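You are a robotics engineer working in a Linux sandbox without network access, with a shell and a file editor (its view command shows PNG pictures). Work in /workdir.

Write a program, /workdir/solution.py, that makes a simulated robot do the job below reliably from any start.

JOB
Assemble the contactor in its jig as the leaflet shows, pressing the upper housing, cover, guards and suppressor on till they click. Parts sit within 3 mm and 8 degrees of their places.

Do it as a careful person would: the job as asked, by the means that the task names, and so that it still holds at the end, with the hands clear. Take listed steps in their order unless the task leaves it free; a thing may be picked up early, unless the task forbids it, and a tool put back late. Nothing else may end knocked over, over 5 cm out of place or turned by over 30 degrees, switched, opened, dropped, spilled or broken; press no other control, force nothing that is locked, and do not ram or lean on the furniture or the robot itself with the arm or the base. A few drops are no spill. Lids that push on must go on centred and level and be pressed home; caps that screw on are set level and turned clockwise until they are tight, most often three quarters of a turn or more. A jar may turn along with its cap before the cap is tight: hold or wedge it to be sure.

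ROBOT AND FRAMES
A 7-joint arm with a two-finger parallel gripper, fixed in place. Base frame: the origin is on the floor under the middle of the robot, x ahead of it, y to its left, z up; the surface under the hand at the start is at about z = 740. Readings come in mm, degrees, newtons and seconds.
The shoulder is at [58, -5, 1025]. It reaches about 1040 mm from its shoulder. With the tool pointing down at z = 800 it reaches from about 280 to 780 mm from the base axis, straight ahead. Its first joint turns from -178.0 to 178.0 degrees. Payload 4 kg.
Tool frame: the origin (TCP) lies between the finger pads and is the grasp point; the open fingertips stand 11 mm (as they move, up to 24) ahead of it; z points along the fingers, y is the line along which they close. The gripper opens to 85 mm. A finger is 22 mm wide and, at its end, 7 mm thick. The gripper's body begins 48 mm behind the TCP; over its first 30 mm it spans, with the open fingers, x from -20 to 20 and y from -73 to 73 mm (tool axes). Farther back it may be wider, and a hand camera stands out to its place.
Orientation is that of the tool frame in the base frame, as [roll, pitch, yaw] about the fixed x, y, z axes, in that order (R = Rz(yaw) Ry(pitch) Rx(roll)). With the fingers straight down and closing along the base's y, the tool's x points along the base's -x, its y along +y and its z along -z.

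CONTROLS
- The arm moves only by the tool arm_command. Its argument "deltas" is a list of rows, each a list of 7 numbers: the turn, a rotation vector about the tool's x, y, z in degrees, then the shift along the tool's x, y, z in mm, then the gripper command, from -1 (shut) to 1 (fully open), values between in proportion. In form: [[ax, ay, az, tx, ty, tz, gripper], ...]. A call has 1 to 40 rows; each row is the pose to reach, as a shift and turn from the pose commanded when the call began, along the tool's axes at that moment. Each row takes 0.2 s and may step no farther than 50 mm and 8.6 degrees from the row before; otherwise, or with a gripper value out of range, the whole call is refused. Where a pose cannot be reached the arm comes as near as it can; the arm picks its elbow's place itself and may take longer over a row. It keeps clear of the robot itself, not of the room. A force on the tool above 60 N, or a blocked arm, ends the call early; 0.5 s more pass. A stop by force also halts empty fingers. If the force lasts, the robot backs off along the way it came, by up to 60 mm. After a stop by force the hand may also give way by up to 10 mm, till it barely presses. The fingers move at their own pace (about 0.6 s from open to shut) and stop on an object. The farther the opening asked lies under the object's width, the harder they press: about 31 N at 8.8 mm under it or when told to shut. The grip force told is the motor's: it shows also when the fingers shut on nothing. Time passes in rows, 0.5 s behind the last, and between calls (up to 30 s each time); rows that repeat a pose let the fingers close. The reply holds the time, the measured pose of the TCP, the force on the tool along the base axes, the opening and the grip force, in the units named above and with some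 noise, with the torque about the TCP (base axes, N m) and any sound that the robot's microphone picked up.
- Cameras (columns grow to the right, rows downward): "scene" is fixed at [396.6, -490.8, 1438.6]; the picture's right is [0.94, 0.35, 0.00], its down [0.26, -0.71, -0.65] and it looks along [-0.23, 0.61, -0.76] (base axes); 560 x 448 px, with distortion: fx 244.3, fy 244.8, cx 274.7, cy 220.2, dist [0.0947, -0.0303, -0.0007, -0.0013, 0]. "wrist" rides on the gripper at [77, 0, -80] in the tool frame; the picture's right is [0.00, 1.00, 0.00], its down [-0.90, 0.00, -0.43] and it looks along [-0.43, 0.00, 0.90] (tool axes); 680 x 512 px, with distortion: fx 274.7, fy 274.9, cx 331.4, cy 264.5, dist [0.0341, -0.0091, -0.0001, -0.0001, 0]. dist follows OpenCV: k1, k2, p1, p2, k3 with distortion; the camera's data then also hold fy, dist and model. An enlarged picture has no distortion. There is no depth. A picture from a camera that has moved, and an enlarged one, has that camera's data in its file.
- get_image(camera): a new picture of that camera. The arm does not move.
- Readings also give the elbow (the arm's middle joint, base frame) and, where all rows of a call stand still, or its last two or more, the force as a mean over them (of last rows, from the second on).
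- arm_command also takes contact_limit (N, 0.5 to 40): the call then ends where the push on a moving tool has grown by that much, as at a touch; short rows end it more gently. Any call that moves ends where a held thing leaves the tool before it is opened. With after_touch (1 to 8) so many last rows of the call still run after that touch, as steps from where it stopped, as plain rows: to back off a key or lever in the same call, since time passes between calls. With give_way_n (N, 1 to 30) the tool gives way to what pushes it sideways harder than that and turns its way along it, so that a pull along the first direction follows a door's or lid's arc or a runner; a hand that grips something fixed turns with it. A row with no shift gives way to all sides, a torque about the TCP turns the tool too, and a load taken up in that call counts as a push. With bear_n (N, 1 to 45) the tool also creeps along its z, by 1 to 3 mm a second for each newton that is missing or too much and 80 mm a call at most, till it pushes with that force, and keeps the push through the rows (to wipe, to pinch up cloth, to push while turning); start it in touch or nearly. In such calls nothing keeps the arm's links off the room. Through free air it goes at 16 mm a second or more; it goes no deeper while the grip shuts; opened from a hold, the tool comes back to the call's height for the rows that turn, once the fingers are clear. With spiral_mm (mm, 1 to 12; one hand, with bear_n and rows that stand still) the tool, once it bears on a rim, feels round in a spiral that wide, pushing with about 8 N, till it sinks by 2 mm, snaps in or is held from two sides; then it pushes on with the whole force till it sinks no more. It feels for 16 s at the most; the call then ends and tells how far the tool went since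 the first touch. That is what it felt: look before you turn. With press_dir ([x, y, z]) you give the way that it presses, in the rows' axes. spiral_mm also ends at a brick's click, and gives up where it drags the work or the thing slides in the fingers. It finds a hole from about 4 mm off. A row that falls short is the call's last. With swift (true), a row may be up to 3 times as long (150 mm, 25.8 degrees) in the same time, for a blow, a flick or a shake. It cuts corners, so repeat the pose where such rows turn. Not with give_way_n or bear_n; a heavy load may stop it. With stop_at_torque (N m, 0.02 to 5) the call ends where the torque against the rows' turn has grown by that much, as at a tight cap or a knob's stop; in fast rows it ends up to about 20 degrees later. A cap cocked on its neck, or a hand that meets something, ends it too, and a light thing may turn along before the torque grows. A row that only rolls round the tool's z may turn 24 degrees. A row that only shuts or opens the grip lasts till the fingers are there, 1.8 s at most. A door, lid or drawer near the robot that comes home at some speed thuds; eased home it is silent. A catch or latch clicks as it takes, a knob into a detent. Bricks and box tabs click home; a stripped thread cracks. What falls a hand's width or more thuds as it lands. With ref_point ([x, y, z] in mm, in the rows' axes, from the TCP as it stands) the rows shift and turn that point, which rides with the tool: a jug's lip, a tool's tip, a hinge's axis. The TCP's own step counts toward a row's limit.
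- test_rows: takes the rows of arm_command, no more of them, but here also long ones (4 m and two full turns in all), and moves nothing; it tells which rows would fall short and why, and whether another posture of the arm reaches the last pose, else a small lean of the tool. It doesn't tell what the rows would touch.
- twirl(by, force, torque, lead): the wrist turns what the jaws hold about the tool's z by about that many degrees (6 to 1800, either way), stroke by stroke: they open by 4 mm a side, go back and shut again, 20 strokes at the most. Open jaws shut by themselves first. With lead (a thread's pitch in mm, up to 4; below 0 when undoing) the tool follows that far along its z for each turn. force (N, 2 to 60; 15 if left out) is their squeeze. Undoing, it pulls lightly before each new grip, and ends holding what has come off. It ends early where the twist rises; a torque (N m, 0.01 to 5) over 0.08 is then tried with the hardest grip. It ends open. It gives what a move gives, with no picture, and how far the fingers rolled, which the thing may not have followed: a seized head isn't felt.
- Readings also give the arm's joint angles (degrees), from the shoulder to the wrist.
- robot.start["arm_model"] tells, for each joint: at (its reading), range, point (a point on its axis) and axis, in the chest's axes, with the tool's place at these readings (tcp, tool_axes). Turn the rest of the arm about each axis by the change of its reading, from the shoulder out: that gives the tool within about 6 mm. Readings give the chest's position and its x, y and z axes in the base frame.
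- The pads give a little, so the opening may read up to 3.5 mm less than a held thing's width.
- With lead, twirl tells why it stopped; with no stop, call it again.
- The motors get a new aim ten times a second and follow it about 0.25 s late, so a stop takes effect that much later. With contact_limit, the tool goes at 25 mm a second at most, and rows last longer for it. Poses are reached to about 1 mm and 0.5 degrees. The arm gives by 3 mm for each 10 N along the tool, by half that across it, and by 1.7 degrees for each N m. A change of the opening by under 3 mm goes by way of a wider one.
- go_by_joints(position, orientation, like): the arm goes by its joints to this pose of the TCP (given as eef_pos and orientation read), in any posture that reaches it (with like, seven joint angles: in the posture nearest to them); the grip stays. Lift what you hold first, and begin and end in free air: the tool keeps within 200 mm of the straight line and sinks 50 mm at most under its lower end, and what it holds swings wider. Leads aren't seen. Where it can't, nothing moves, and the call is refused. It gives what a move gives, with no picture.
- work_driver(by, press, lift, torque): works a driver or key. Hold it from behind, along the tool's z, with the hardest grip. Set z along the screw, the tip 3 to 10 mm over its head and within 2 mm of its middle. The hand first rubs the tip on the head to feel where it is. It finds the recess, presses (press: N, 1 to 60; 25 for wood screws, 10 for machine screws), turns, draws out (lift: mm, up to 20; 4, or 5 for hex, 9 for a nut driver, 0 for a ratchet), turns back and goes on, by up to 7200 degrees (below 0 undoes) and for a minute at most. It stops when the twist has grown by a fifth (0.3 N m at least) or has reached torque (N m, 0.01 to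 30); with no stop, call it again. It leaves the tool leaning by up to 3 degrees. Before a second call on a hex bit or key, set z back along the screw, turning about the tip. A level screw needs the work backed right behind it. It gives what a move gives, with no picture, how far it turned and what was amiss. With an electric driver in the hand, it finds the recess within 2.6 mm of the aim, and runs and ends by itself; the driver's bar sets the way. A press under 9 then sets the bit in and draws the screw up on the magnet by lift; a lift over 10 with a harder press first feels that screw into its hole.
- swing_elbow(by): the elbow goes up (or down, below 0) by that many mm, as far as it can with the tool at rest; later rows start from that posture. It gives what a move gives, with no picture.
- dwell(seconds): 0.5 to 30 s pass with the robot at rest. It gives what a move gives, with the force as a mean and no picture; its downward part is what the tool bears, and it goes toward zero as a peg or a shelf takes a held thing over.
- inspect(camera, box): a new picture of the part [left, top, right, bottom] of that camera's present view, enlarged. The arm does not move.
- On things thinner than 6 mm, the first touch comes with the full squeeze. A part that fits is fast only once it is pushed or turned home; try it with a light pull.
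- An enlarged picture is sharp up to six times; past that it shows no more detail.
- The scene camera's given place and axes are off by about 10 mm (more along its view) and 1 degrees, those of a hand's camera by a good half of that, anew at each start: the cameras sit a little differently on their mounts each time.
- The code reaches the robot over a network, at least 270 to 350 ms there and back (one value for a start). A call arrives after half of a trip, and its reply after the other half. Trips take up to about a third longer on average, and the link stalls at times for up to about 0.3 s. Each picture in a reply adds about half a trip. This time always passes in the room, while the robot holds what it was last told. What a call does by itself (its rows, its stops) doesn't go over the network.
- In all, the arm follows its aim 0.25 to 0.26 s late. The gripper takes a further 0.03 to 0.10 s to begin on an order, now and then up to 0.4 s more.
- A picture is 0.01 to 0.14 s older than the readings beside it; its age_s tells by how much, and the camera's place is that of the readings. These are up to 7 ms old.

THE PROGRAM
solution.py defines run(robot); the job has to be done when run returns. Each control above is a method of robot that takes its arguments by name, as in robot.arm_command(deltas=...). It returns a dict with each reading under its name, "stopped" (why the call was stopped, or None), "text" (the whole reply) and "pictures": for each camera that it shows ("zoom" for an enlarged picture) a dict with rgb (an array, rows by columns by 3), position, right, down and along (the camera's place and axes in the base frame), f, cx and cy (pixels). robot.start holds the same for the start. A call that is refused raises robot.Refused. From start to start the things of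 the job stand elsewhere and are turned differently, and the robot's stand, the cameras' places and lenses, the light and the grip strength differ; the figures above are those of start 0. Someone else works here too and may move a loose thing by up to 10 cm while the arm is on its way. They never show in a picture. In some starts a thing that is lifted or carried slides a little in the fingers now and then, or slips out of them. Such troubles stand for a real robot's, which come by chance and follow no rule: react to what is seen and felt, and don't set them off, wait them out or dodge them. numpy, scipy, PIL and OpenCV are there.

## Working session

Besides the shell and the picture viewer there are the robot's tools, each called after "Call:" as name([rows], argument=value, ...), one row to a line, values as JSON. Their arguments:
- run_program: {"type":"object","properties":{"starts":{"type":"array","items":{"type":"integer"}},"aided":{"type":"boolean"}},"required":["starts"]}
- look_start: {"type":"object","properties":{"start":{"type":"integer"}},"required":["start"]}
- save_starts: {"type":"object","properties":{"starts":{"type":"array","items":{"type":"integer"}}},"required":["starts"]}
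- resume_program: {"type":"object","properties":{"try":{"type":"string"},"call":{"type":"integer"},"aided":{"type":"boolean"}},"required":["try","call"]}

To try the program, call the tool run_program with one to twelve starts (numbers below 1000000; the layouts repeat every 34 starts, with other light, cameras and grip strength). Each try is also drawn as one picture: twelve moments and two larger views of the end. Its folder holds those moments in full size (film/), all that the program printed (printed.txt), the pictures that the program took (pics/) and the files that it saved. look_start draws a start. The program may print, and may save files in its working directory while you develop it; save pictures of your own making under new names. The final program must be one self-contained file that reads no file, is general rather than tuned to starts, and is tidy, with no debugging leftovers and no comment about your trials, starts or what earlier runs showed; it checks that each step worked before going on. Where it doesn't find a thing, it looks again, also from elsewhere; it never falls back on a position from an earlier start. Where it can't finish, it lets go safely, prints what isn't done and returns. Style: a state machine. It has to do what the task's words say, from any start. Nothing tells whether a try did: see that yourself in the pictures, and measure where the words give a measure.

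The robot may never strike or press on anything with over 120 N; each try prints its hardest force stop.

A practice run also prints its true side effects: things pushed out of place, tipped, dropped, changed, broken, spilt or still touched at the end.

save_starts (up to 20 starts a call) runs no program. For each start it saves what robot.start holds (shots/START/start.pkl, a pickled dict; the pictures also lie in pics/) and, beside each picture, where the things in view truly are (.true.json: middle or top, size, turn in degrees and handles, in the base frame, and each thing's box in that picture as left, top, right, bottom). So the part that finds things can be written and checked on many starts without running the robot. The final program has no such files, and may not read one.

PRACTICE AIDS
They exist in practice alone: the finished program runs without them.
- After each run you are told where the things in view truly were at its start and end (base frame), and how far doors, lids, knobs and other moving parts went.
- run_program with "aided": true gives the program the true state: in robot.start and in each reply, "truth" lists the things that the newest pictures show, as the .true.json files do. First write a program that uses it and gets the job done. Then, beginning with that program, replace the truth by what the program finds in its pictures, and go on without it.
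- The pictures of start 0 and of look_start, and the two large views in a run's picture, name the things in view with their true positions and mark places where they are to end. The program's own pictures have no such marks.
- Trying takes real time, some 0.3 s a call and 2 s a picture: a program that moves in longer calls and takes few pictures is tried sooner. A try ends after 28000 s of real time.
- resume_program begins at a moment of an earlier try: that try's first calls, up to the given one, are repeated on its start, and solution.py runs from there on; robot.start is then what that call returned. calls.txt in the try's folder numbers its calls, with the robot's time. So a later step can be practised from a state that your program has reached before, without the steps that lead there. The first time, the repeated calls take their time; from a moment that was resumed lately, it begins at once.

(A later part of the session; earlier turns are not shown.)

```bash
cd /workdir && ls && wc -l src/*.py
```

```text
dev
pics
runs
shots
solution.py
src
start0
   86 src/1_head.py
  255 src/2_shapes.py
  347 src/3_vision.py
  146 src/4_bench.py
  342 src/5_plan.py
  116 src/6_arm.py
  333 src/7_job.py
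 1625 total
```

```bash
cd /workdir && cat src/1_head.py src/2_shapes.py
```

```text
"""Assemble the CK-25 contactor in its jig, in the order of the leaflet.

Every part is known by a small model of blocks. The hand camera is calibrated on the jig, and
parts are found and measured by fitting the edges of their models to its pictures. A planner picks
grasps that are free both where a part lies and where it goes, and sets a part down in between if
it has to be righted or brought nearer. A state machine (class Job) takes each part from the
table to its seat and checks every step by sight and by touch.

Lengths are in mm, angles in degrees, forces in newtons. Poses are 4 x 4 matrices.
"""
import enum
import functools
import itertools
import math
from dataclasses import dataclass

import cv2
import numpy as np
from numpy.lib.stride_tricks import sliding_window_view
from scipy.optimize import least_squares
from scipy.spatial import ConvexHull
from scipy.spatial.transform import Rotation


# ---------------------------------------------------------------- poses

def pose(xyz=(0, 0, 0), rx=0, ry=0, rz=0):
    T = np.eye(4)
    T[:3, :3] = Rotation.from_euler('xyz', [rx, ry, rz], degrees=True).as_matrix()
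    T[:3, 3] = xyz
    return T


def inv(T):
    out = np.eye(4)
    out[:3, :3] = T[:3, :3].T
    out[:3, 3] = -T[:3, :3].T @ T[:3, 3]
    return out


def apply(T, points):
    return np.asarray(points, float) @ T[:3, :3].T + T[:3, 3]


def shifted(T, by):
    out = T.copy()
    out[:3, 3] += by
    return out


def twisted(T, twist, about):
    """T shifted by twist[:3] and turned by the rotation vector twist[3:] (radians) about a point."""
    out = np.eye(4)
    out[:3, :3] = Rotation.from_rotvec(twist[3:]).as_matrix()
    out[:3, 3] = about + twist[:3] - out[:3, :3] @ about
    return out @ T


def turn_between(A, B):
    """The rotation vector, in the outer frame, that takes the axes of A to those of B."""
    return Rotation.from_matrix(B[:3, :3] @ A[:3, :3].T).as_rotvec(degrees=True)


def norm(v):
    return float(np.linalg.norm(v))


def unit(v):
    return v / np.maximum(np.linalg.norm(v, axis=-1, keepdims=True), 1e-9)


def wrap(angle):
    return (angle + 180) % 360 - 180


def heading(v):
    return math.degrees(math.atan2(v[1], v[0]))


def lean(axis):
    """The angle between a unit vector and the vertical line."""
    return math.degrees(math.acos(min(1.0, abs(axis[2]))))


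UP = np.array([0.0, 0.0, 1.0])


# ---------------------------------------------------------------- models of the things

BLACK, GREY, WHITE, CREAM, COPPER, BRASS, GREEN, BLUE, PLAIN = range(9)
FACES = ((0, 2, 3, 1), (4, 5, 7, 6), (0, 1, 5, 4), (2, 6, 7, 3), (0, 4, 6, 2), (1, 3, 7, 5))


def span(size):
    return size if isinstance(size, tuple) else (-size, size)


def spans(size):
    """A half width gives one span about the middle; a list [from, to] gives it and its mirror image."""
    return [tuple(size), (-size[1], -size[0])] if isinstance(size, list) else [span(size)]


def blocks(x, y, z, colour, bevel=0.4, taper=(0, 0), funnel=False):
    """Blocks as (eight corners, colour, bevel). taper draws the top face in; funnel: on the inner side only."""
    def drawn_in(ends, by):
        inner = [not funnel or abs(end) < abs(other) for end, other in (ends, ends[::-1])]
        return ends, (ends[0] + by * inner[0], ends[1] - by * inner[1])

    out = []
    for xs, ys in itertools.product(spans(x), spans(y)):
        levels = zip(drawn_in(xs, taper[0]), drawn_in(ys, taper[1]), z)
        out.append((np.array([(a, b, c) for xs, ys, c in levels for b in ys for a in xs], float), colour, bevel))
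    return out


def patches(x, y, z, colour=PLAIN):
    """Level rectangles (labels, mouths of pockets) as (outline, colour)."""
    return [(np.array([(a, c, z), (b, c, z), (b, d, z), (a, d, z)], float), colour)
            for (a, b), (c, d) in itertools.product(spans(x), spans(y))]


def disc(x, y, z, radius, colour=PLAIN):
    a = np.linspace(0, 2 * math.pi, 12, endpoint=False)
    radius *= 1.025
    return [(np.c_[x + radius * np.cos(a), y + radius * np.sin(a), np.full(12, z)], colour)]


def stations(a, b, pitch, margin=0.0):
    """Evenly spread points on the line from a to b; with no margin, its ends are among them."""
    length = norm(b - a)
    if margin == 0:
        return np.linspace(a, b, math.ceil(length / pitch) + 1)
    if length <= 2 * margin:
        return (a + b)[None] / 2
    n = max(1, round((length - 2 * margin) / pitch))
    return a + (margin + (np.arange(n) + 0.5) / n * (length - 2 * margin))[:, None] * (b - a) / length


class Shape:
    """A thing as convex blocks, flat marks and wire, with sample points on its edges and faces."""

    def __init__(self, solids, marks=(), wires=()):
        self.corners = np.array([s[0] for s in solids])
        self.bounds = np.array([self.corners.min((0, 1)), self.corners.max((0, 1))])
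        self.middle = self.bounds.mean(0)
        self.radius = norm(self.bounds[1] - self.middle)
        self.see_through = bool(wires)
        quads = self.corners[:, FACES]
        self.normals = unit(np.cross(quads[:, :, 2] - quads[:, :, 0], quads[:, :, 3] - quads[:, :, 1]))
        self.offsets = (self.normals * quads[:, :, 0]).sum(-1)
        self.pitch = float(np.clip(self.radius / 16, 1.0, 6.0))
        self.skin = np.concatenate([self._grid(q, float(np.clip(self.radius / 20, 1.5, 7)), 0)
                                    for q in quads.reshape(-1, 4, 3)])
        self.skin = self.skin[~self.contains(self.skin, -0.3)]
        self._sample_edges([] if wires else solids, marks, wires)
        self._sample_faces([] if wires else solids, marks)

    @staticmethod
    def _grid(quad, pitch, margin):
        near, far = stations(quad[0], quad[1], pitch, margin), stations(quad[3], quad[2], pitch, margin)
        far = far[np.linspace(0, len(far) - 1, len(near)).round().astype(int)]
        return np.concatenate([stations(a, b, pitch, margin) for a, b in zip(near, far)])

    def _sample_edges(self, solids, marks, wires):
        rows = []                       # point, direction, both faces' normals, bevel, wire radius
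        for (corners, _, bevel), normals in zip(solids, self.normals):
            for f, g in itertools.combinations(range(6), 2):
                ends = corners[sorted(set(FACES[f]) & set(FACES[g]))]
                if len(ends) == 2 and norm(ends[1] - ends[0]) > 2.2:
                    rows += [(*p, *unit(ends[1] - ends[0]), *normals[f], *normals[g], bevel, 0)
                             for p in stations(*ends, self.pitch, 0.8)
                             if not self.contains(p + 0.3 * np.array([normals[f], normals[g]])
                                                  - 0.1 * (normals[f] + normals[g])).any()]
        for outline, _ in marks:
            normal = unit(np.cross(outline[1] - outline[0], outline[2] - outline[1]))
            for a, b in zip(outline, np.roll(outline, -1, 0)):
                rows += [(*p, *unit(b - a), *normal, *normal, 0, 0) for p in stations(a, b, self.pitch, 0.5)]
        for line, radius in wires:
            rows += [(*(a + b) / 2, *unit(b - a), *UP, *UP, 0, side * radius)
                     for a, b in zip(line, line[1:]) for side in (-1, 1)]
        rows = np.array(rows).reshape(-1, 14)
        self.edge, self.along, self.face_a, self.face_b = np.split(rows[:, :12], 4, 1)
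        self.bevel, self.wire = rows[:, 12], rows[:, 13]

    def _sample_faces(self, solids, marks):
        rows = np.array([(*p, *normal, colour)
                         for (corners, colour, _), normals in zip(solids, self.normals)
                         for face, normal in zip(FACES, normals)
                         for p in self._grid(corners[list(face)], 1.6 * self.pitch, 0.5)]).reshape(-1, 7)
        for outline, colour in marks:
            low, high = outline.min(0), outline.max(0)
            rows[np.all((rows[:, :3] > low - 0.8) & (rows[:, :3] < high + 0.8), 1), 6] = PLAIN
            inset = np.minimum((high - low) / 2 - 0.1, 0.8)
            rows[np.all((rows[:, :3] > low + inset) & (rows[:, :3] < high - inset), 1), 6] = colour
        rows = rows[(rows[:, 6] != PLAIN) & ~self.contains(rows[:, :3] + 0.3 * rows[:, 3:6])]
        self.spot, self.spot_normal, self.spot_colour = rows[:, :3], rows[:, 3:6], rows[:, 6].astype(int)

    def contains(self, points, margin=0.0):
        depth = np.einsum('kfi,ni->nkf', self.normals, points) - self.offsets
        return (depth.max(2) < margin).any(1)

    def hides(self, points, eye, margin=0.0):
        """Which of the points the blocks hide from the eye (all in the shape's own frame)."""
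        if self.see_through or not len(points):
            return np.zeros(len(points), bool)
        planes = self.normals.transpose(1, 0, 2).reshape(-1, 3).astype(np.float32)
        offsets = (self.offsets.T.reshape(-1) + margin).astype(np.float32)
        start = (planes @ points.T.astype(np.float32) - offsets[:, None]).reshape(6, -1, len(points))
        rate = (planes @ eye.astype(np.float32) - offsets).reshape(6, -1, 1) - start
        cut = -start / np.where(np.abs(rate) < 1e-6, 1e-6, rate)
        enter = np.where(rate < -1e-6, cut, 0).max(0)
        leave = np.where(rate >= -1e-6, cut, 1).min(0)
        return (np.maximum(enter, 0) < np.minimum(leave, 1)).any(0)


def ring(radius, z):
    a = np.linspace(0, 2 * math.pi, 49)
    return np.c_[radius * np.cos(a), radius * np.sin(a), np.full(49, z)]


POLES = (-15.0, 0.0, 15.0)

JIG = Shape(blocks(65, 49.6, (0, 10), GREY, 0.6) + blocks(46.5, [27.5, 35.5], (10, 17), WHITE, 0)
            + blocks(46.5, [27.5, 35.5], (17, 20), WHITE, 0, (0, 2.4), True)
            + blocks([38.5, 46.5], 27.5, (10, 17), WHITE, 0)
            + blocks([38.5, 46.5], 27.5, (17, 20), WHITE, 0, (2.4, 0), True),
            patches(38, (-47.5, -38.5), 10, BRASS))
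LONG_RACK = Shape(blocks(16, 62, (0, 10), WHITE), [m for y in (-40, 0, 40) for m in patches(5.5, (y - 3, y + 3), 10)])
SHORT_RACK = Shape(blocks(22, 12.2, (0, 8), WHITE), patches(7.7, 4.7, 8))
LEAFLET = Shape(blocks(210, (0, 196), (0, 270), PLAIN, 0, (0, 192), True))
FINGER = Shape(blocks(11, (0, 7), (-37.5, 0), PLAIN) + blocks(8, (7, 13), (-45, -7.5), PLAIN)
               + blocks(14, (0, 33), (-75, -37.5), PLAIN))
LOWER = Shape(blocks(38, 27, (0, 3), BLACK) + blocks([26.5, 38], 27, (3, 34), BLACK)
              + blocks([15, 26.5], [23.5, 27], (3, 34), BLACK) + blocks(15, [23.5, 27], (3, 12.5), BLACK)
              + blocks([26.5, 34], 23, (34, 46), BLACK, 2) + blocks([19.5, 26.5], [8.5, 12.5], (3, 44), BLACK, 1.5))
CORE = Shape(blocks(26, 8, (0, 10), GREY, 0.2) + blocks([18, 26], 8, (10, 29), GREY, 0.1)
             + blocks(7, 8, (10, 29), GREY, 0.1) + blocks([18, 26], 8, (29, 30), GREY, 0, (1.1, 1.2))
             + blocks(7, 8, (29, 30), GREY, 0, (1.1, 1.2)))
COIL = Shape(blocks(17, 19, (0, 2), WHITE) + blocks(16, 18, (2, 17), COPPER, 1) + blocks(17, 19, (17, 19), WHITE)
             + blocks([9, 13.4], 2, (19, 22.8), WHITE, 1) + blocks(2, [9.2, 13.4], (19, 22.8), WHITE, 1),
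             patches(7.5, 8.5, 19))
SPRING = Shape(blocks(15.5, 5, (0, 14), PLAIN) + blocks(5, 15.5, (0, 14), PLAIN)
               + blocks(11.7, 11.7, (0, 14), PLAIN), wires=[(ring(14.6, z), 0.85) for z in (1, 5, 9, 13)])
CARRIER = Shape(blocks([18, 26], 8, (0, 8), GREY, 0.8) + blocks(7, 8, (0, 8), GREY, 0.8) + blocks(26, 8, (8, 16), GREY)
                + blocks(10, 21, (16, 24), CREAM, 0) + blocks(10, 21, (24, 33), CREAM, 0, (2.3, 2)),
                [m for y in POLES for m in patches(5.3, (y - 2.8, y + 2.8), 33)])
UPPER = Shape(blocks(38, 27, (0, 21), BLACK) + blocks(45, 27, (21, 30), BLACK, 0.7)
              + blocks([12, 22], [20, 24], (30, 36), BLACK, 1.3),
              [m for y in POLES for m in patches([27.6, 42.4], (y - 5.9, y + 5.9), 30)] + patches(10.8, 21.8, 30))
TERMINAL = Shape(blocks((2, 14), 4.5, (0, 1), BRASS, 0, (-1, -1)) + blocks((1, 15), 5.5, (1, 17), BRASS, 0.3)
                 + blocks((-15, 1), 4, (6.3, 9), COPPER), disc(8, 0, 17.3, 4) + disc(-11.7, 0, 9.4, 2.7))
BRIDGE = Shape(blocks(5, 2.5, (0, 8), CREAM, 0.6) + blocks(18, 4, (8, 10.4), COPPER)
               + blocks(6, 4, (10.4, 22), CREAM, 0.9))
COVER = Shape(blocks(25, [24.3, 27], (0, 22), GREY) + blocks([22, 25], 24.3, (4, 22), GREY)
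              + blocks(25, 27, (22, 30), GREY, 0.8),
              patches(18, [15, 22], 30, WHITE) + patches(7.3, 4.3, 30))
GUARD = Shape(blocks(9.5, [23, 27], (0, 15), GREEN, 0.6) + blocks(9.5, [6.3, 8.7], (2, 15), GREEN)
              + blocks(9.5, 27, (15, 19), GREEN, 0.7), [m for y in POLES for m in disc(0, y, 19, 3.3)])
SUPPRESSOR = Shape(blocks(7, 4, (0, 5), PLAIN) + blocks(14, 9, (5, 20), BLUE, 1), disc(0, 0, 20.2, 2))


class Kind:
    """A kind of part: its model, its telling colour, and in how many turns about z it is the same."""

    def __init__(self, name, shape, colour, folds=2):
        self.name, self.shape, self.colour = name, shape, colour
        self.twins = [pose(rz=360 / folds * k) for k in range(folds)]
        if shape.see_through:
            self.twins += [T @ pose((0, 0, shape.bounds[1, 2]), rx=180) for T in self.twins]
        self.axes = [np.arange(low + 0.5, high) for low, high in np.round(shape.bounds.T * 2) / 2]
        self.filled = np.array([shape.contains(np.array(list(itertools.product([x], *self.axes[1:]))))
                                for x in self.axes[0]]).reshape([len(a) for a in self.axes])
        self.centre = np.array([a[i].mean() for a, i in zip(self.axes, np.nonzero(self.filled))])
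        self.rests = self._rests()
        top = (shape.spot_colour == colour) & (shape.spot_normal[:, 2] > 0.9)
        self.colour_area = max(60, top.sum() * (1.6 * shape.pitch) ** 2)

    def _rests(self):
        """The poses in which the part can lie on a level surface; the first one is upright."""
        corners, rests = self.shape.corners.reshape(-1, 3), []
        for down in sorted(ConvexHull(corners).equations[:, :3], key=lambda n: n[2]):
            T = np.eye(4)
            T[:3, :3] = Rotation.align_vectors([-UP], [down])[0].as_matrix()
            T[:3, 3] = -np.r_[apply(T, self.centre)[:2], apply(T, corners)[:, 2].min()]
            foot = apply(T, corners)[apply(T, corners)[:, 2] < 0.05, :2]
            footing = -ConvexHull(foot).equations[:, 2].max() / apply(T, self.centre)[2]
            if footing > 0.05 and not (rests and self.rest_of(T, rests)[1] < 12):
                rests.append(T)
        return rests

    def rest_of(self, T, rests=None):
        """The number of the rest that a pose is nearest to, and by how many degrees it is tilted from it."""
        likeness = [max(T[2, :3] @ (rest @ twin)[2, :3] for twin in self.twins) for rest in rests or self.rests]
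        return int(np.argmax(likeness)), math.degrees(math.acos(min(1.0, max(likeness))))

    def turns(self, step, rest=0):
        """The turns about the vertical that it takes to try every look of the part."""
        round_, folds = self.shape.see_through, len(self.twins)
        return [pose(rz=a) for a in range(0, (1 if round_ else 360 // folds) if rest == 0 else 360, step)]


KINDS = {kind.name: kind for kind in (
    Kind('lower housing', LOWER, BLACK), Kind('core', CORE, GREY), Kind('coil', COIL, COPPER),
    Kind('spring', SPRING, PLAIN, 12), Kind('carrier', CARRIER, CREAM), Kind('upper housing', UPPER, BLACK),
    Kind('terminal', TERMINAL, COPPER, 1), Kind('bridge', BRIDGE, COPPER), Kind('cover', COVER, GREY),
    Kind('guard', GUARD, GREEN), Kind('suppressor', SUPPRESSOR, BLUE))}


@dataclass(eq=False)
class Thing:
    """A part as last seen."""
    kind: Kind
    pose: np.ndarray
    score: float = 0.0

    @property
    def middle(self):
        return apply(self.pose, self.kind.shape.middle)

    @property
    def body(self):
        return self.kind.shape, self.pose

    def overlaps(self, other):
        """Whether two sightings claim the same room."""
        if norm(self.middle - other.middle) > self.kind.shape.radius + other.kind.shape.radius:
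            return False
        for a, b in ((self, other), (other, self)):
            points = apply(inv(b.pose) @ a.pose, a.kind.shape.skin[::8])
            if np.mean(np.all((points > b.kind.shape.bounds[0] - 1) & (points < b.kind.shape.bounds[1] + 1), 1)) > 0.25:
                return True
        return False


def fingertip(opening):
    """How far the fingertips stand ahead of the TCP."""
    return np.sqrt(57.15 ** 2 - (opening / 2 - 5.5) ** 2) - 32.9


def fingers(tool, opening):
    return [(FINGER, tool @ pose(rz=side) @ pose((0, opening / 2, fingertip(opening)))) for side in (0, 180)]
```

```bash
cd /workdir && cat src/3_vision.py
```

```text
# ---------------------------------------------------------------- measuring in pictures

# Per colour: the middle and the spread of log brightness, log red/green and log green/blue, against the table.
COLOURS = np.array([[-1.9, 0.0, 0.0, 0.75, 0.25, 0.25], [-0.6, -0.05, -0.08, 0.3, 0.09, 0.1],
                    [0.0, 0.0, 0.02, 0.25, 0.07, 0.08], [-0.2, 0.03, 0.2, 0.35, 0.07, 0.09],
                    [-0.6, 0.55, 0.6, 0.6, 0.25, 0.4], [-0.35, 0.13, 0.8, 0.5, 0.11, 0.45],
                    [-0.5, -0.8, 0.4, 0.6, 0.4, 0.25], [-0.9, -0.55, -0.6, 0.6, 0.35, 0.3]], np.float32)
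ON_TABLE = (30, 30, 0.25, 0.25, 0.25, 30)       # how far a fit may stray: shifts, then turns
FREE = (30, 30, 30, 30, 30, 30)
FAINT_EDGE = 0.03
TABLE, TABLE_SLACK = 740.0, 5.0


class View:
    """One enlarged picture with the pose of the camera (x right, y down, z ahead) that took it."""

    def __init__(self, picture, camera, cast, hand=()):
        self.rgb, self.camera, self.hand = picture['rgb'], camera, list(hand)
        self.f, self.centre = picture['f'], np.array([picture['cx'], picture['cy']])
        self.size = np.array(self.rgb.shape[1::-1])
        self.log = np.log(cv2.GaussianBlur(self.rgb.astype(np.float32), (0, 0), 0.7) + 25)
        self.white = (cast * np.percentile(self.rgb[::4, ::4, 1], 85)).astype(np.float32)
        self._colours = None

    @property
    def eye(self):
        return self.camera[:3, 3]

    def project(self, points):
        q = (points - self.eye) @ self.camera[:3, :3]
        return q[..., :2] / np.maximum(q[..., 2:], 1) * self.f + self.centre

    def shows(self, points, margin=3):
        uv = self.project(points)
        return np.all((uv > margin) & (uv < self.size - 1 - margin), -1)

    def scale(self, point):
        """Pixels per mm at a point."""
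        return self.f / max((point - self.eye) @ self.camera[:3, 2], 1)

    def on_level(self, uv, z):
        ray = np.concatenate([(uv - self.centre) / self.f, np.ones(np.shape(uv)[:-1] + (1,))], -1)
        ray = ray @ self.camera[:3, :3].T
        return self.eye + ray * (z - self.eye[2]) / ray[..., 2:]

    def sample(self, image, points):
        uv = self.project(points).astype(np.float32).reshape(len(points), -1, 2)
        values = cv2.remap(image, uv[..., 0], uv[..., 1], cv2.INTER_LINEAR, borderMode=cv2.BORDER_REPLICATE)
        return values.reshape(points.shape[:-1] + image.shape[2:])

    def likeness(self, rgb):
        """How much each pixel looks like each colour, from 0 to 1 (colours first)."""
        c = np.log((rgb + 6) / self.white)
        features = np.stack([c[..., 1], c[..., 0] - c[..., 1], c[..., 1] - c[..., 2]], -1)
        return np.stack([np.exp(-0.5 * np.square(np.square((features - k[:3]) / k[3:]).sum(-1) / 2.5))
                         for k in COLOURS])

    @property
    def colours(self):
        if self._colours is None:
            self._colours = self.likeness(cv2.GaussianBlur(self.rgb.astype(np.float32), (0, 0), 0.8))
        return self._colours


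def hidden(view, points, blockers):
    out = ~view.shows(points)
    rays = unit(points - view.eye)
    for shape, T in view.hand + list(blockers):
        centre = apply(T, shape.middle) - view.eye
        near = ~out & (centre @ centre - np.square(rays @ centre) < (shape.radius + 1) ** 2)
        if near.any():
            back = inv(T)
            out[near] = shape.hides(apply(back, points[near]), apply(back, view.eye), 0.1)
    return out


def visible_edges(view, shape, T, blockers=(), every=1):
    """Points on the edges in sight: place, direction, direction across (as seen) and weight."""
    eye = apply(inv(T), view.eye)
    point, along, a, b, bevel, wire = (v[::every] for v in (shape.edge, shape.along, shape.face_a,
                                                            shape.face_b, shape.bevel, shape.wire))
    sight = unit(eye - point)
    across = np.cross(sight, along)
    foreshortening = np.linalg.norm(across, axis=1)
    across = unit(across)
    facing_a, facing_b = (sight * a).sum(1), (sight * b).sum(1)
    outline = facing_a * facing_b < 0
    out_a, out_b = (across * a).sum(1), (across * b).sum(1)
    cut = np.where(outline, np.where(np.abs(out_a) < np.abs(out_b), out_a, out_b), (out_a + out_b) / 2)
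    seen = (foreshortening > 0.35) & ((np.maximum(facing_a, facing_b) > 0.1) | (wire != 0))
    seen[seen] = ~shape.hides((point + 0.25 * (a + b))[seen], eye)
    point = apply(T, point + (wire - bevel * cut)[:, None] * across)
    seen[seen] = ~hidden(view, (point + 0.5 * (a + b) @ T[:3, :3].T)[seen], blockers)
    weight = np.where(outline | (np.abs(a - b).sum(1) == 0), 1.0, 0.3) * foreshortening
    return point[seen], along[seen] @ T[:3, :3].T, across[seen] @ T[:3, :3].T, weight[seen]


def visible_spots(view, shape, T, blockers=(), every=1):
    """Points on the faces in sight: place, colour and weight."""
    eye = apply(inv(T), view.eye)
    point, normal = shape.spot[::every], shape.spot_normal[::every]
    facing = (unit(eye - point) * normal).sum(1)
    point = point + 0.3 * normal
    seen = facing > 0.25
    seen[seen] = ~shape.hides(point[seen], eye)
    point = apply(T, point)
    seen[seen] = ~hidden(view, point[seen], blockers)
    return point[seen], shape.spot_colour[::every][seen], facing[seen]


class Edges:
    """The steps in brightness or colour that a picture has near each visible edge of a model."""

    def __init__(self, view, shape, T, reach, blockers=()):
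        self.point, along, self.across, self.weight = visible_edges(view, shape, T, blockers)
        self.pixel = 1 / view.scale(apply(T, shape.middle))
        step = max(0.6 * self.pixel, reach / 20)
        count = int(reach / step) + 3
        self.offset = np.zeros((len(self.point), 2 * count - 3))
        self.strength = self.offset.copy()
        if not len(self.point):
            return
        offsets = np.arange(-count, count + 1) * step
        lengthwise = np.linspace(-0.4, 0.4, 3) * shape.pitch
        grid = (self.point[:, None, None] + offsets[:, None, None] * self.across[:, None, None]
                + lengthwise[:, None] * along[:, None, None])
        profile = view.sample(view.log, grid).mean(2)
        slope = np.sqrt(np.square(profile[:, 2:] - profile[:, :-2]).mean(2))
        before, here, after = slope[:, :-2], slope[:, 1:-1], slope[:, 2:]
        peak = (here >= before) & (here > after) & (here > FAINT_EDGE / 2)
        fraction = 0.5 * (before - after) / np.minimum(before - 2 * here + after, -1e-9)
        self.offset = offsets[2:-2] + np.clip(fraction, -0.5, 0.5) * step
        self.strength = np.where(peak, here / (here + 2 * FAINT_EDGE), 0)

    def nearest(self, expected, spread):
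        """The likeliest step for each point: its offset and how much it counts."""
        merit = self.strength * np.exp(-0.5 * np.square((self.offset - expected[:, None]) / spread))
        rows, best = np.arange(len(merit)), merit.argmax(1)
        return self.offset[rows, best], merit[rows, best] * self.weight

    def jacobian(self, about):
        return np.c_[self.across, np.cross(self.point - about, self.across)]


def stiffness(slack, axes):
    """The weight that holds a twist near zero, from its slack along and about the given axes."""
    rotate = np.kron(np.eye(2), axes)
    return rotate @ np.diag(1 / np.square(np.r_[slack[:3], np.radians(slack[3:])])) @ rotate.T


def fit(views, shape, T, slack=ON_TABLE, axes=np.eye(3), blockers=(), reach=2.5, anchor=None):
    """Draw the pose T onto the edges in the pictures; slack tells how far it may stray from the anchor."""
    anchor = T if anchor is None else anchor
    prior = stiffness(slack, axes)
    for reach in (reach, reach / 2, reach / 3):
        about = apply(T, shape.middle)
        found = [Edges(view, shape, T, max(reach, 2.5 / view.scale(about)), blockers) for view in views]
        if sum(len(edges.point) for edges in found) < 10:
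            break
        strayed = np.r_[about - apply(anchor, shape.middle), np.radians(turn_between(anchor, T))]
        twist = np.zeros(6)
        for share in (0.7, 0.5, 0.35, 0.25):
            left, right = prior.copy(), -prior @ strayed
            for edges in found:
                J, spread = edges.jacobian(about), max(share * reach, 0.2, 0.8 * edges.pixel)
                offset, weight = edges.nearest(J @ twist, spread)
                left += J.T * weight @ J / (4 * spread ** 2)
                right += J.T * weight @ offset / (4 * spread ** 2)
            twist = np.linalg.solve(left, right)
        T = twisted(T, twist, about)
    return T


def agreement(view, shape, T, blockers=()):
    """How well the picture bears out the edges and the colours of a model, from 0 to 1 each."""
    spread = max(0.35, 1.0 / view.scale(apply(T, shape.middle)))
    edges = Edges(view, shape, T, 3 * spread, blockers)
    if len(edges.point) < 10:
        return 0.0, 0.0
    edge = edges.nearest(np.zeros(len(edges.point)), spread)[1].sum() / edges.weight.sum()
    if shape.see_through:
        edge = min(1.0, 1.45 * edge)        # thin bright wire shows only part of its edges
    point, colour, weight = visible_spots(view, shape, T, blockers)
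    if len(point) < 4:
        return edge, edge
    u, v = view.project(point).round().astype(int).T
    like = view.colours[colour, v, u] * weight
    shares = [(like[colour == c].sum(), weight[colour == c].sum()) for c in set(colour)]
    return edge, sum(a / b ** 0.5 for a, b in shares) / sum(b ** 0.5 for _, b in shares)


def search(view, shape, poses, within, blockers=(), keep=3):
    """Slide the model over the picture in each of the poses; the best few, as (score, shift in pixels, pose)."""
    centre = np.mean([apply(T, shape.middle) for T in poses], 0)
    cell = float(np.clip(shape.radius / 22, 0.7, 1.6))
    zoom = min(1.0, 1 / (cell * view.scale(centre)))
    slide = int(within * view.scale(centre) * zoom) + 1
    half = slide + int(1.5 * (shape.radius + 8) * view.scale(centre) * zoom)
    origin = view.project(centre) - half / zoom
    warp = np.array([[zoom, 0, -zoom * origin[0]], [0, zoom, -zoom * origin[1]]])
    rgb = cv2.warpAffine(cv2.GaussianBlur(view.rgb, (0, 0), 0.45 / zoom), warp, (2 * half + 1,) * 2,
                         borderMode=cv2.BORDER_REPLICATE).astype(np.float32)
    log = np.log(rgb + 25)
    gx, gy = cv2.Sobel(log, -1, 1, 0) / 4, cv2.Sobel(log, -1, 0, 1) / 4
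    total = np.sqrt((gx * gx + gy * gy).mean(2)) + 1e-6
    maps = []
    for angle in np.arange(12) * math.pi / 12:
        part = np.sqrt(np.square(gx * math.cos(angle) + gy * math.sin(angle)).mean(2))
        strength = (part / total) ** 8 * total ** 2 / (total ** 2 + (3 * FAINT_EDGE) ** 2)
        maps.append(cv2.GaussianBlur(strength, (0, 0), 0.8) * 1.3)
    windows = sliding_window_view(np.concatenate([maps, view.likeness(rgb)]), (2 * slide + 1,) * 2, (1, 2))
    found = []
    for T in poses:
        point, along, _, weight = visible_edges(view, shape, T, blockers, 2)
        if len(point) < 8:
            continue
        run = view.project(point + along) - view.project(point)
        layer = np.round(np.arctan2(run[:, 0], -run[:, 1]) * 12 / math.pi).astype(int) % 12
        weight = weight / weight.sum()
        spot, colour, facing = visible_spots(view, shape, T, blockers, 2)
        if len(spot):
            point, layer = np.r_[point, spot], np.r_[layer, 12 + colour]
            facing = facing / np.sqrt(np.bincount(colour, facing)[colour])
            weight = np.r_[0.6 * weight, 0.4 * facing / facing.sum()]
        corner = np.round((view.project(point) - origin) * zoom).astype(int) - slide
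        u, v = np.clip(corner, 0, windows.shape[1] - 1).T
        score = np.tensordot(weight.astype(np.float32), windows[layer, v, u], 1)
        v, u = np.unravel_index(score.argmax(), score.shape)
        found.append((float(score[v, u]), (np.array([u, v]) - slide) / zoom, T))
    return sorted(found, key=lambda f: -f[0])[:keep]


def slid(view, shape, T, shift):
    """The pose T, moved level so that its picture moves by shift."""
    centre = apply(T, shape.middle)
    return shifted(T, view.on_level(view.project(centre) + shift, centre[2]) - centre)


def calibrate(shots, mount, jig):
    """The camera's mount on the tool and the jig's pose, from pictures of the jig: (tool pose, view) each."""
    corners = np.array(list(itertools.product((-50, 50), (-40, 40), (10, 20))), float)
    sightings = []
    for tool, view in shots:
        view.camera = tool @ mount
        found = search(view, JIG, [jig], 32)
        if found:
            T = fit([view], JIG, fit([view], JIG, slid(view, JIG, jig, found[0][1]), FREE, reach=4), FREE, reach=1.5)
            if agreement(view, JIG, T)[0] > 0.33:
                sightings.append((tool, apply(inv(view.camera) @ T, corners)))
    if len(sightings) < 4:
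        return None

    def poses(x):
        return mount @ pose(x[:3], *x[3:6]), pose((*jig[:2, 3] + x[6:8], TABLE + x[8]), rz=heading(jig[:, 0]) + x[9])

    def misfit(x):
        on_tool, T = poses(x)
        expected = np.array([apply(inv(tool @ on_tool) @ T, corners) for tool, _ in sightings])
        seen = np.array([points for _, points in sightings])
        return np.r_[(np.cross(unit(seen), expected) / 0.3).ravel() / 2, x / [8, 8, 8, 2, 2, 2, 30, 30, TABLE_SLACK, 10]]

    best = least_squares(misfit, np.zeros(10), loss='soft_l1')
    return (*poses(best.x), 0.6 * math.sqrt(3 * np.mean(np.square(best.fun[:-10]))))


def covered(view, bodies, level, grow=3):
    """A mask of the picture: where the bodies or the fingers hide the table."""
    pixels = np.stack(np.meshgrid(*(np.arange(2, n, 5) for n in view.size)), -1)
    mask = hidden(view, view.on_level(pixels, level + 0.5).reshape(-1, 3), bodies).reshape(pixels.shape[:2])
    return cv2.resize(cv2.dilate(mask.astype(np.uint8), np.ones((grow, grow), np.uint8)), view.size) > 0


def peaks(image, width, floor, apart, most):
    """The highest spots of an image, smoothed over width, that lie apart from each other."""
    image = cv2.GaussianBlur(image.astype(np.float32), (0, 0), width / 2.5)
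    found = []
    while len(found) < most and image.max() > floor:
        v, u = np.unravel_index(image.argmax(), image.shape)
        found.append(np.array([u, v], float))
        cv2.circle(image, (int(u), int(v)), int(apart), 0, -1)
    return found


def clues(view, kind, level, free, by_colour):
    """Places where a part may lie: patches of its colour, or else anything that stands out."""
    scale = view.scale(view.on_level(view.size / 2, level))
    if by_colour:
        found = peaks(view.colours[kind.colour] * free, scale * kind.colour_area ** 0.5, 0.2,
                      scale * kind.shape.radius * 0.8, 10)
    else:
        gx, gy = cv2.Sobel(view.log, -1, 1, 0) / 4, cv2.Sobel(view.log, -1, 0, 1) / 4
        steps = np.sqrt((gx * gx + gy * gy).mean(2)) > 1.5 * FAINT_EDGE
        found = peaks(steps * free, scale * 28, 0.05, scale * 24, 8)
    return [view.on_level(uv, level + kind.shape.bounds[1, 2] * 0.6) for uv in found]


def grade(views, shape, T, blockers=()):
    return float(np.mean([np.dot(agreement(view, shape, T, blockers), (0.7, 0.3)) for view in views]))


def polish(views, kind, T, slack=ON_TABLE, axes=np.eye(3), blockers=(), tries=((1.6, 0, 0), (0, 1.6, 0))):
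    """The best fit that starts from the pose T or a little to either side of it."""
    starts = [T] + [shifted(T, side * axes @ by) for by in tries for side in (-1, 1)]
    fits = [fit(views, kind.shape, start, slack, axes, blockers, anchor=T) for start in starts]
    return max((Thing(kind, T, grade(views, kind.shape, T, blockers)) for T in fits), key=lambda thing: thing.score)


def match(view, kind, poses, within, blockers=(), keep=2):
    """The best sighting of a part that lies level in about one of the poses."""
    best = Thing(kind, poses[0])
    for score, shift, T in search(view, kind.shape, poses, within, blockers, keep):
        if score > 0.3:
            T = fit([view], kind.shape, slid(view, kind.shape, T, shift), blockers=blockers)
            best = max(best, Thing(kind, T, grade([view], kind.shape, T, blockers)), key=lambda thing: thing.score)
    return best


def lying(kind, place, level, rests, step=15):
    """Poses of a part in the given rests, turned every way, with its middle over a place."""
    poses = [turn @ kind.rests[rest] for rest in rests for turn in kind.turns(step, rest)]
    return [shifted(T, np.r_[place[:2] - apply(T, kind.shape.middle)[:2], level]) for T in poses]


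def in_sight(view, thing):
    return not hidden(view, apply(thing.pose, thing.kind.shape.corners.reshape(-1, 3)), ()).any()


def sightings(view, kind, level, free, by_colour, rests):
    """All that may be a part of this kind in the free part of a picture."""
    found = [match(view, kind, lying(kind, place, level, rests), 0.5 * kind.shape.radius + 5)
             for place in clues(view, kind, level, free, by_colour)]
    return [thing for thing in found
            if in_sight(view, thing) and free[tuple(view.project(thing.middle)[::-1].astype(int))]]


def find_jig(view):
    """The jig's pose in a wide picture, found from its yellow label; None if it is not there."""
    best, label = (0.4, None), (0, 43, 0)
    for uv in peaks(view.colours[BRASS], 12, 0.1, 30, 12):
        place = np.r_[view.on_level(uv, TABLE + 10)[:2], TABLE]
        if norm(place[:2]) < 900:
            poses = [pose(place, rz=yaw) @ pose(label) for yaw in range(0, 360, 6)]
            for _, shift, T in search(view, JIG, poses, 30, keep=1):
                T = fit([view], JIG, slid(view, JIG, T, shift), (30, 30, 10, 0.3, 0.3, 30), reach=5)
                best = max(best, (grade([view], JIG, T), T), key=lambda found: found[0])
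    return best[1]
```

```bash
cd /workdir && cat src/4_bench.py src/6_arm.py
```

```text
# ---------------------------------------------------------------- the bench and the order of work

@dataclass(frozen=True)
class Step:
    """One part to put in: the step whose part takes it (None: the jig) and its seat in that part's frame."""
    kind: Kind
    host: int | None
    seat: np.ndarray
    entry: float            # how far above the seat the part meets the first rim
    click: bool = False


def step(name, host, xyz, entry, turn=0, click=False):
    return Step(KINDS[name], host, pose(xyz, rz=turn), entry, click)


STEPS = [step('lower housing', None, (0, 0, 10), 10), step('core', 0, (0, 0, 3), 43), step('coil', 1, (0, 0, 10), 20),
         step('spring', 2, (0, 0, 19), 4), step('carrier', 0, (0, 0, 38.5), 8),
         step('upper housing', 0, (0, 0, 36), 43, click=True),
         *(step('terminal', 5, (27 * side, y * side, 24), 6, 90 - 90 * side) for side in (1, -1) for y in POLES),
         *(step('bridge', 4, (0, y, 25), 8) for y in POLES),
         step('cover', 5, (0, 0, 30), 10, click=True),
         *(step('guard', 5, (35.5 * side, 0, 30), 11, click=True) for side in (1, -1)),
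         step('suppressor', 15, (0, 0, 25), 5, click=True)]

WORK_AREA = np.array([[-480, -420], [396, 330]])        # in the jig's frame
SURVEY_ORDER = ('guard', 'suppressor', 'upper housing', 'lower housing', 'carrier', 'terminal', 'bridge', 'coil',
                'cover', 'core', 'spring')


def sure(thing):
    return thing.score > 0.56


def relocate(views, thing, level, blockers):
    """Measure a part afresh, in close pictures of the place where it was seen."""
    kind, view = thing.kind, views[-1]
    turns = (-8, -4, 0, 4, 8)
    near = [twisted(thing.pose, np.r_[0, 0, 0, 0, 0, math.radians(a)], thing.middle) for a in turns]
    found = match(view, kind, near, 7, blockers)
    if not sure(found):
        found = match(view, kind, lying(kind, thing.middle, level, range(len(kind.rests))), 14, blockers, 4)
    return polish([view], kind, found.pose, blockers=blockers)


class Bench:
    """What is known of the table: its fixtures, the loose parts and the parts that are in place."""

    def __init__(self, jig):
        self.jig, self.level = jig, jig[2, 3]
        self.fixtures = [(JIG, jig), (LONG_RACK, jig @ pose((265, -50, 0))), (SHORT_RACK, jig @ pose((0, 120, 0))),
                         (LEAFLET, jig @ pose((0, 185, 0)))]
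        self.seated, self.sighted = [], []

    def find_leaflet(self, view):
        shape, T = self.fixtures[-1]
        for _, shift, T in search(view, shape, [T @ pose(rz=a) for a in range(-8, 9)], 50, keep=1):
            self.fixtures[-1] = shape, slid(view, shape, T, shift)

    def needed(self, kind):
        return sum(step.kind is kind for step in STEPS[len(self.seated):])

    def loose(self, kind=None):
        """The likeliest sightings, as many of each kind as are still needed."""
        kinds = [kind] if kind else KINDS.values()
        return [t for kind in kinds for t in [t for t in self.sighted if t.kind is kind][:self.needed(kind)]]

    def missing(self, kind):
        return self.needed(kind) - sum(sure(thing) for thing in self.loose(kind))

    def fixed(self):
        return self.fixtures + [thing.body for thing in self.seated]

    def bodies(self, but=None):
        return self.fixed() + [thing.body for thing in self.loose() if thing is not but]

    def add(self, things):
        """Take in sightings; of two that claim the same room, the better one stays."""
        kept = []
        for thing in sorted(self.sighted + things, key=lambda thing: -thing.score):
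            if thing.score > 0.3 and not any(thing.overlaps(other) for other in kept):
                kept.append(thing)
        self.sighted = kept

    def forget(self, thing):
        self.sighted = [other for other in self.sighted if other is not thing]

    def doubt(self, view):
        """Drop the sightings that a new picture does not bear out."""
        for thing in list(self.sighted):
            if in_sight(view, thing):
                self.forget(thing)
                if sure(thing):
                    self.add([t for t in [match(view, thing.kind, [thing.pose], 4)] if sure(t)])

    def read(self, views):
        """Look through pictures for the parts that are missing: upright ones first, then fallen ones."""
        areas = []
        for view in views:
            pixels = np.stack(np.meshgrid(*(np.arange(n) for n in view.size)), -1)
            place = apply(inv(self.jig), view.on_level(pixels, self.level))[..., :2]
            areas.append(np.all((place > WORK_AREA[0]) & (place < WORK_AREA[1]), -1)
                         & ~covered(view, self.fixed(), self.level))
        for upright, by_colour in itertools.product((True, False), (True, False)):
            for kind in (KINDS[name] for name in SURVEY_ORDER):
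                for view, area in zip(views, areas):
                    if self.missing(kind) and not (by_colour and kind.colour == PLAIN):
                        free = area & ~covered(view, [thing.body for thing in self.sighted if sure(thing)], self.level)
                        rests = [0] if upright else range(1, len(kind.rests))
                        self.add(sightings(view, kind, self.level, free, by_colour, rests))

    @property
    def step(self):
        return STEPS[len(self.seated)]

    def host(self):
        return self.fixtures[0] if self.step.host is None else self.seated[self.step.host].body

    def seat(self):
        """Where the next part goes."""
        return self.host()[1] @ self.step.seat

    def measure_host(self, view, blockers):
        """Follow the part that is to take the next one, as it may have shifted within its play."""
        if self.step.host is not None:
            host = self.seated[self.step.host]
            blockers = blockers + [body for body in self.fixed() if body[1] is not host.pose]
            host.pose = fit([view], *host.body, (0.5, 0.5, 0.1, 0.1, 0.1, 0.6), blockers=blockers, reach=1.5)

    def top(self):
        """The height of the assembly."""
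        return max(apply(T, shape.bounds)[:, 2].max() for shape, T in [self.fixtures[0]] + [t.body for t in self.seated])

    def clearings(self, thing):
        """The three roomiest places on the table that lie handy to the arm."""
        skins = np.concatenate([apply(T, shape.skin[::25])[:, :2] for shape, T in self.bodies(but=thing)])
        places = [apply(self.jig, (x, y, 0)) for x in range(-280, 281, 20) for y in range(-220, 101, 20)]
        merits = [min(np.linalg.norm(skins - p[:2], axis=1).min(), 80 + thing.kind.shape.radius)
                  - 0.25 * abs(norm(p[:2]) - 510) - 0.03 * norm(p - thing.middle) for p in places]
        chosen = []
        for i in np.argsort(merits)[::-1]:
            if all(norm(places[i] - other) > 90 for other in chosen):
                chosen.append(places[i])
        return chosen[:3]


# ---------------------------------------------------------------- the arm and its camera

SIDEWAYS_GIVE = 0.15        # mm for each newton


class Arm:
    """Moves the tool through poses in the base frame and keeps the last readings."""

    def __init__(self, robot):
        self.robot, self.opening, self.clicked = robot, robot.start['gripper_width'], False
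        self._note(robot.start)

    def _note(self, reply):
        self.tool = pose(reply['eef_pos'], *reply['orientation'])
        self.width, self.joints = reply['gripper_width'], reply['joint angles']
        self.force = np.array(reply.get('mean force', reply['wrist_force']))
        self.stopped = reply.get('stopped')
        heard = ' '.join(line for line in reply.get('text', '').splitlines() if line.startswith('heard'))
        self.clicked = self.clicked or 'snap' in heard or 'click' in heard

    def rest(self, seconds=0.5):
        self._note(self.robot.dwell(seconds=seconds))

    def go(self, poses, **options):
        """Pass through the poses; False if the arm was stopped on the way or fell short."""
        while poses:
            steps = [inv(self.tool) @ T for T in poses[:40]]
            rows = [[*turn_between(np.eye(4), T), *T[:3, 3], min(self.opening / 42.5 - 1, 1)] for T in steps]
            rows = list(itertools.takewhile(lambda row: norm(row[:3]) < 150, rows))
            self._note(self.robot.arm_command(deltas=np.round(rows, 3).tolist(), **options))
            last, poses = poses[len(rows) - 1], poses[len(rows):]
            if self.stopped or (not options and (norm(last[:3, 3] - self.tool[:3, 3]) > 9
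                                                 or norm(turn_between(last, self.tool)) > 3)):
                return False
            if poses:
                poses = between(self.tool, poses[0], 48, 8.3) + poses[1:]
        return True

    def go_by_joints(self, T):
        """Go to a pose in the usual posture, with the elbow up."""
        like = [heading(wrist_of(T)), 25, 0, 90, 0, 65, twist_of(T)]
        angles = Rotation.from_matrix(T[:3, :3]).as_euler('xyz', degrees=True)
        self._note(self.robot.go_by_joints(position=T[:3, 3].tolist(), orientation=angles.tolist(), like=like))

    def grip(self, opening):
        self.opening = opening
        self.go([self.tool])

    def glide(self, goal, limit=None):
        """Go straight and steadily to a pose; with a limit, False if a push of that much stopped the tool."""
        guard = {'contact_limit': limit} if limit else {}
        return self.go(between(self.tool, goal, 2 if limit else 12) + [goal] * 2, give_way_n=30, **guard)

    def settle(self, goal, within=0.4):
        """Go to a pose nearby, and correct until the tool stands over it as closely as it can."""
        for attempt in range(7):
            off = (inv(goal) @ self.tool)[:3, 3]
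            if norm(off[:2]) < within + 0.05 * attempt and abs(off[2]) < 1.5 and norm(turn_between(goal, self.tool)) < 0.7:
                break
            if not self.glide(shifted(goal, goal[:3, :2] @ off[:2] * (0.3 if norm(off[:2]) < 1.5 else 0))):
                return False
        return True

    def bear(self, force, rows=5, **options):
        """Push straight down with a force."""
        self.go([self.tool] * rows, bear_n=force, press_dir=(-self.tool[2, :3]).tolist(), **options)

    def relax(self):
        """Ease off until the tool only just rests on what it touches."""
        for _ in range(3):
            if self.force[2] > 5:
                self.bear(2, 8)
            elif norm(self.force[:2]) > 4:
                self.glide(shifted(self.tool, np.r_[SIDEWAYS_GIVE * self.force[:2], 0]))


class Eye:
    """The hand camera."""

    def __init__(self, robot, arm):
        self.robot, self.arm, self.lens = robot, arm, robot.start['pictures']['wrist']
        camera = np.eye(4)
        camera[:3] = np.transpose([self.lens[key] for key in ('right', 'down', 'along', 'position')])
        self.mount, self.cast = inv(arm.tool) @ camera, None

    def vantage(self, point, distance, yaw, pitch, aside):
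        """The tool pose from which the camera sees a point so far off, and aside degrees above its middle."""
        T = tool_pose((0, 0, 0), yaw, pitch)
        return shifted(T, point - apply(T @ self.mount @ pose(rx=aside), (0, 0, distance)))

    def picture(self, box):
        """An enlarged picture of a part of the camera's view."""
        self.arm.rest()
        picture = self.robot.inspect(camera='wrist', box=[int(v) for v in box])['pictures']['zoom']
        if self.cast is None:
            table = np.percentile(picture['rgb'].reshape(-1, 3), 75, axis=0)
            self.cast = table / table[1]
        return View(picture, self.arm.tool @ self.mount, self.cast, fingers(self.arm.tool, self.arm.width))

    def look(self, points):
        """An enlarged picture that just holds the points."""
        seen = apply(inv(self.arm.tool @ self.mount), points)
        uv = seen[:, :2] / np.maximum(seen[:, 2:], 20) * self.lens['f'] + (self.lens['cx'], self.lens['cy'])
        size = np.array(self.lens['rgb'].shape[1::-1])
        low, high = np.clip(uv.min(0), 0, size), np.clip(uv.max(0), 0, size)
        half = size / 2 * np.clip(((high - low) / size).max(), 1 / 6, 1)
        middle = np.clip((low + high) / 2, half, size - half)
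        return self.picture([*middle - half, *middle + half])


def around(shape, T, margin=0.0):
    """The corners of a box that holds a body, with a level margin."""
    corners = apply(T, list(itertools.product(*shape.bounds.T)))
    return np.concatenate([corners + (x, y, 0) for x in (-margin, margin) for y in (-margin, margin)])
```

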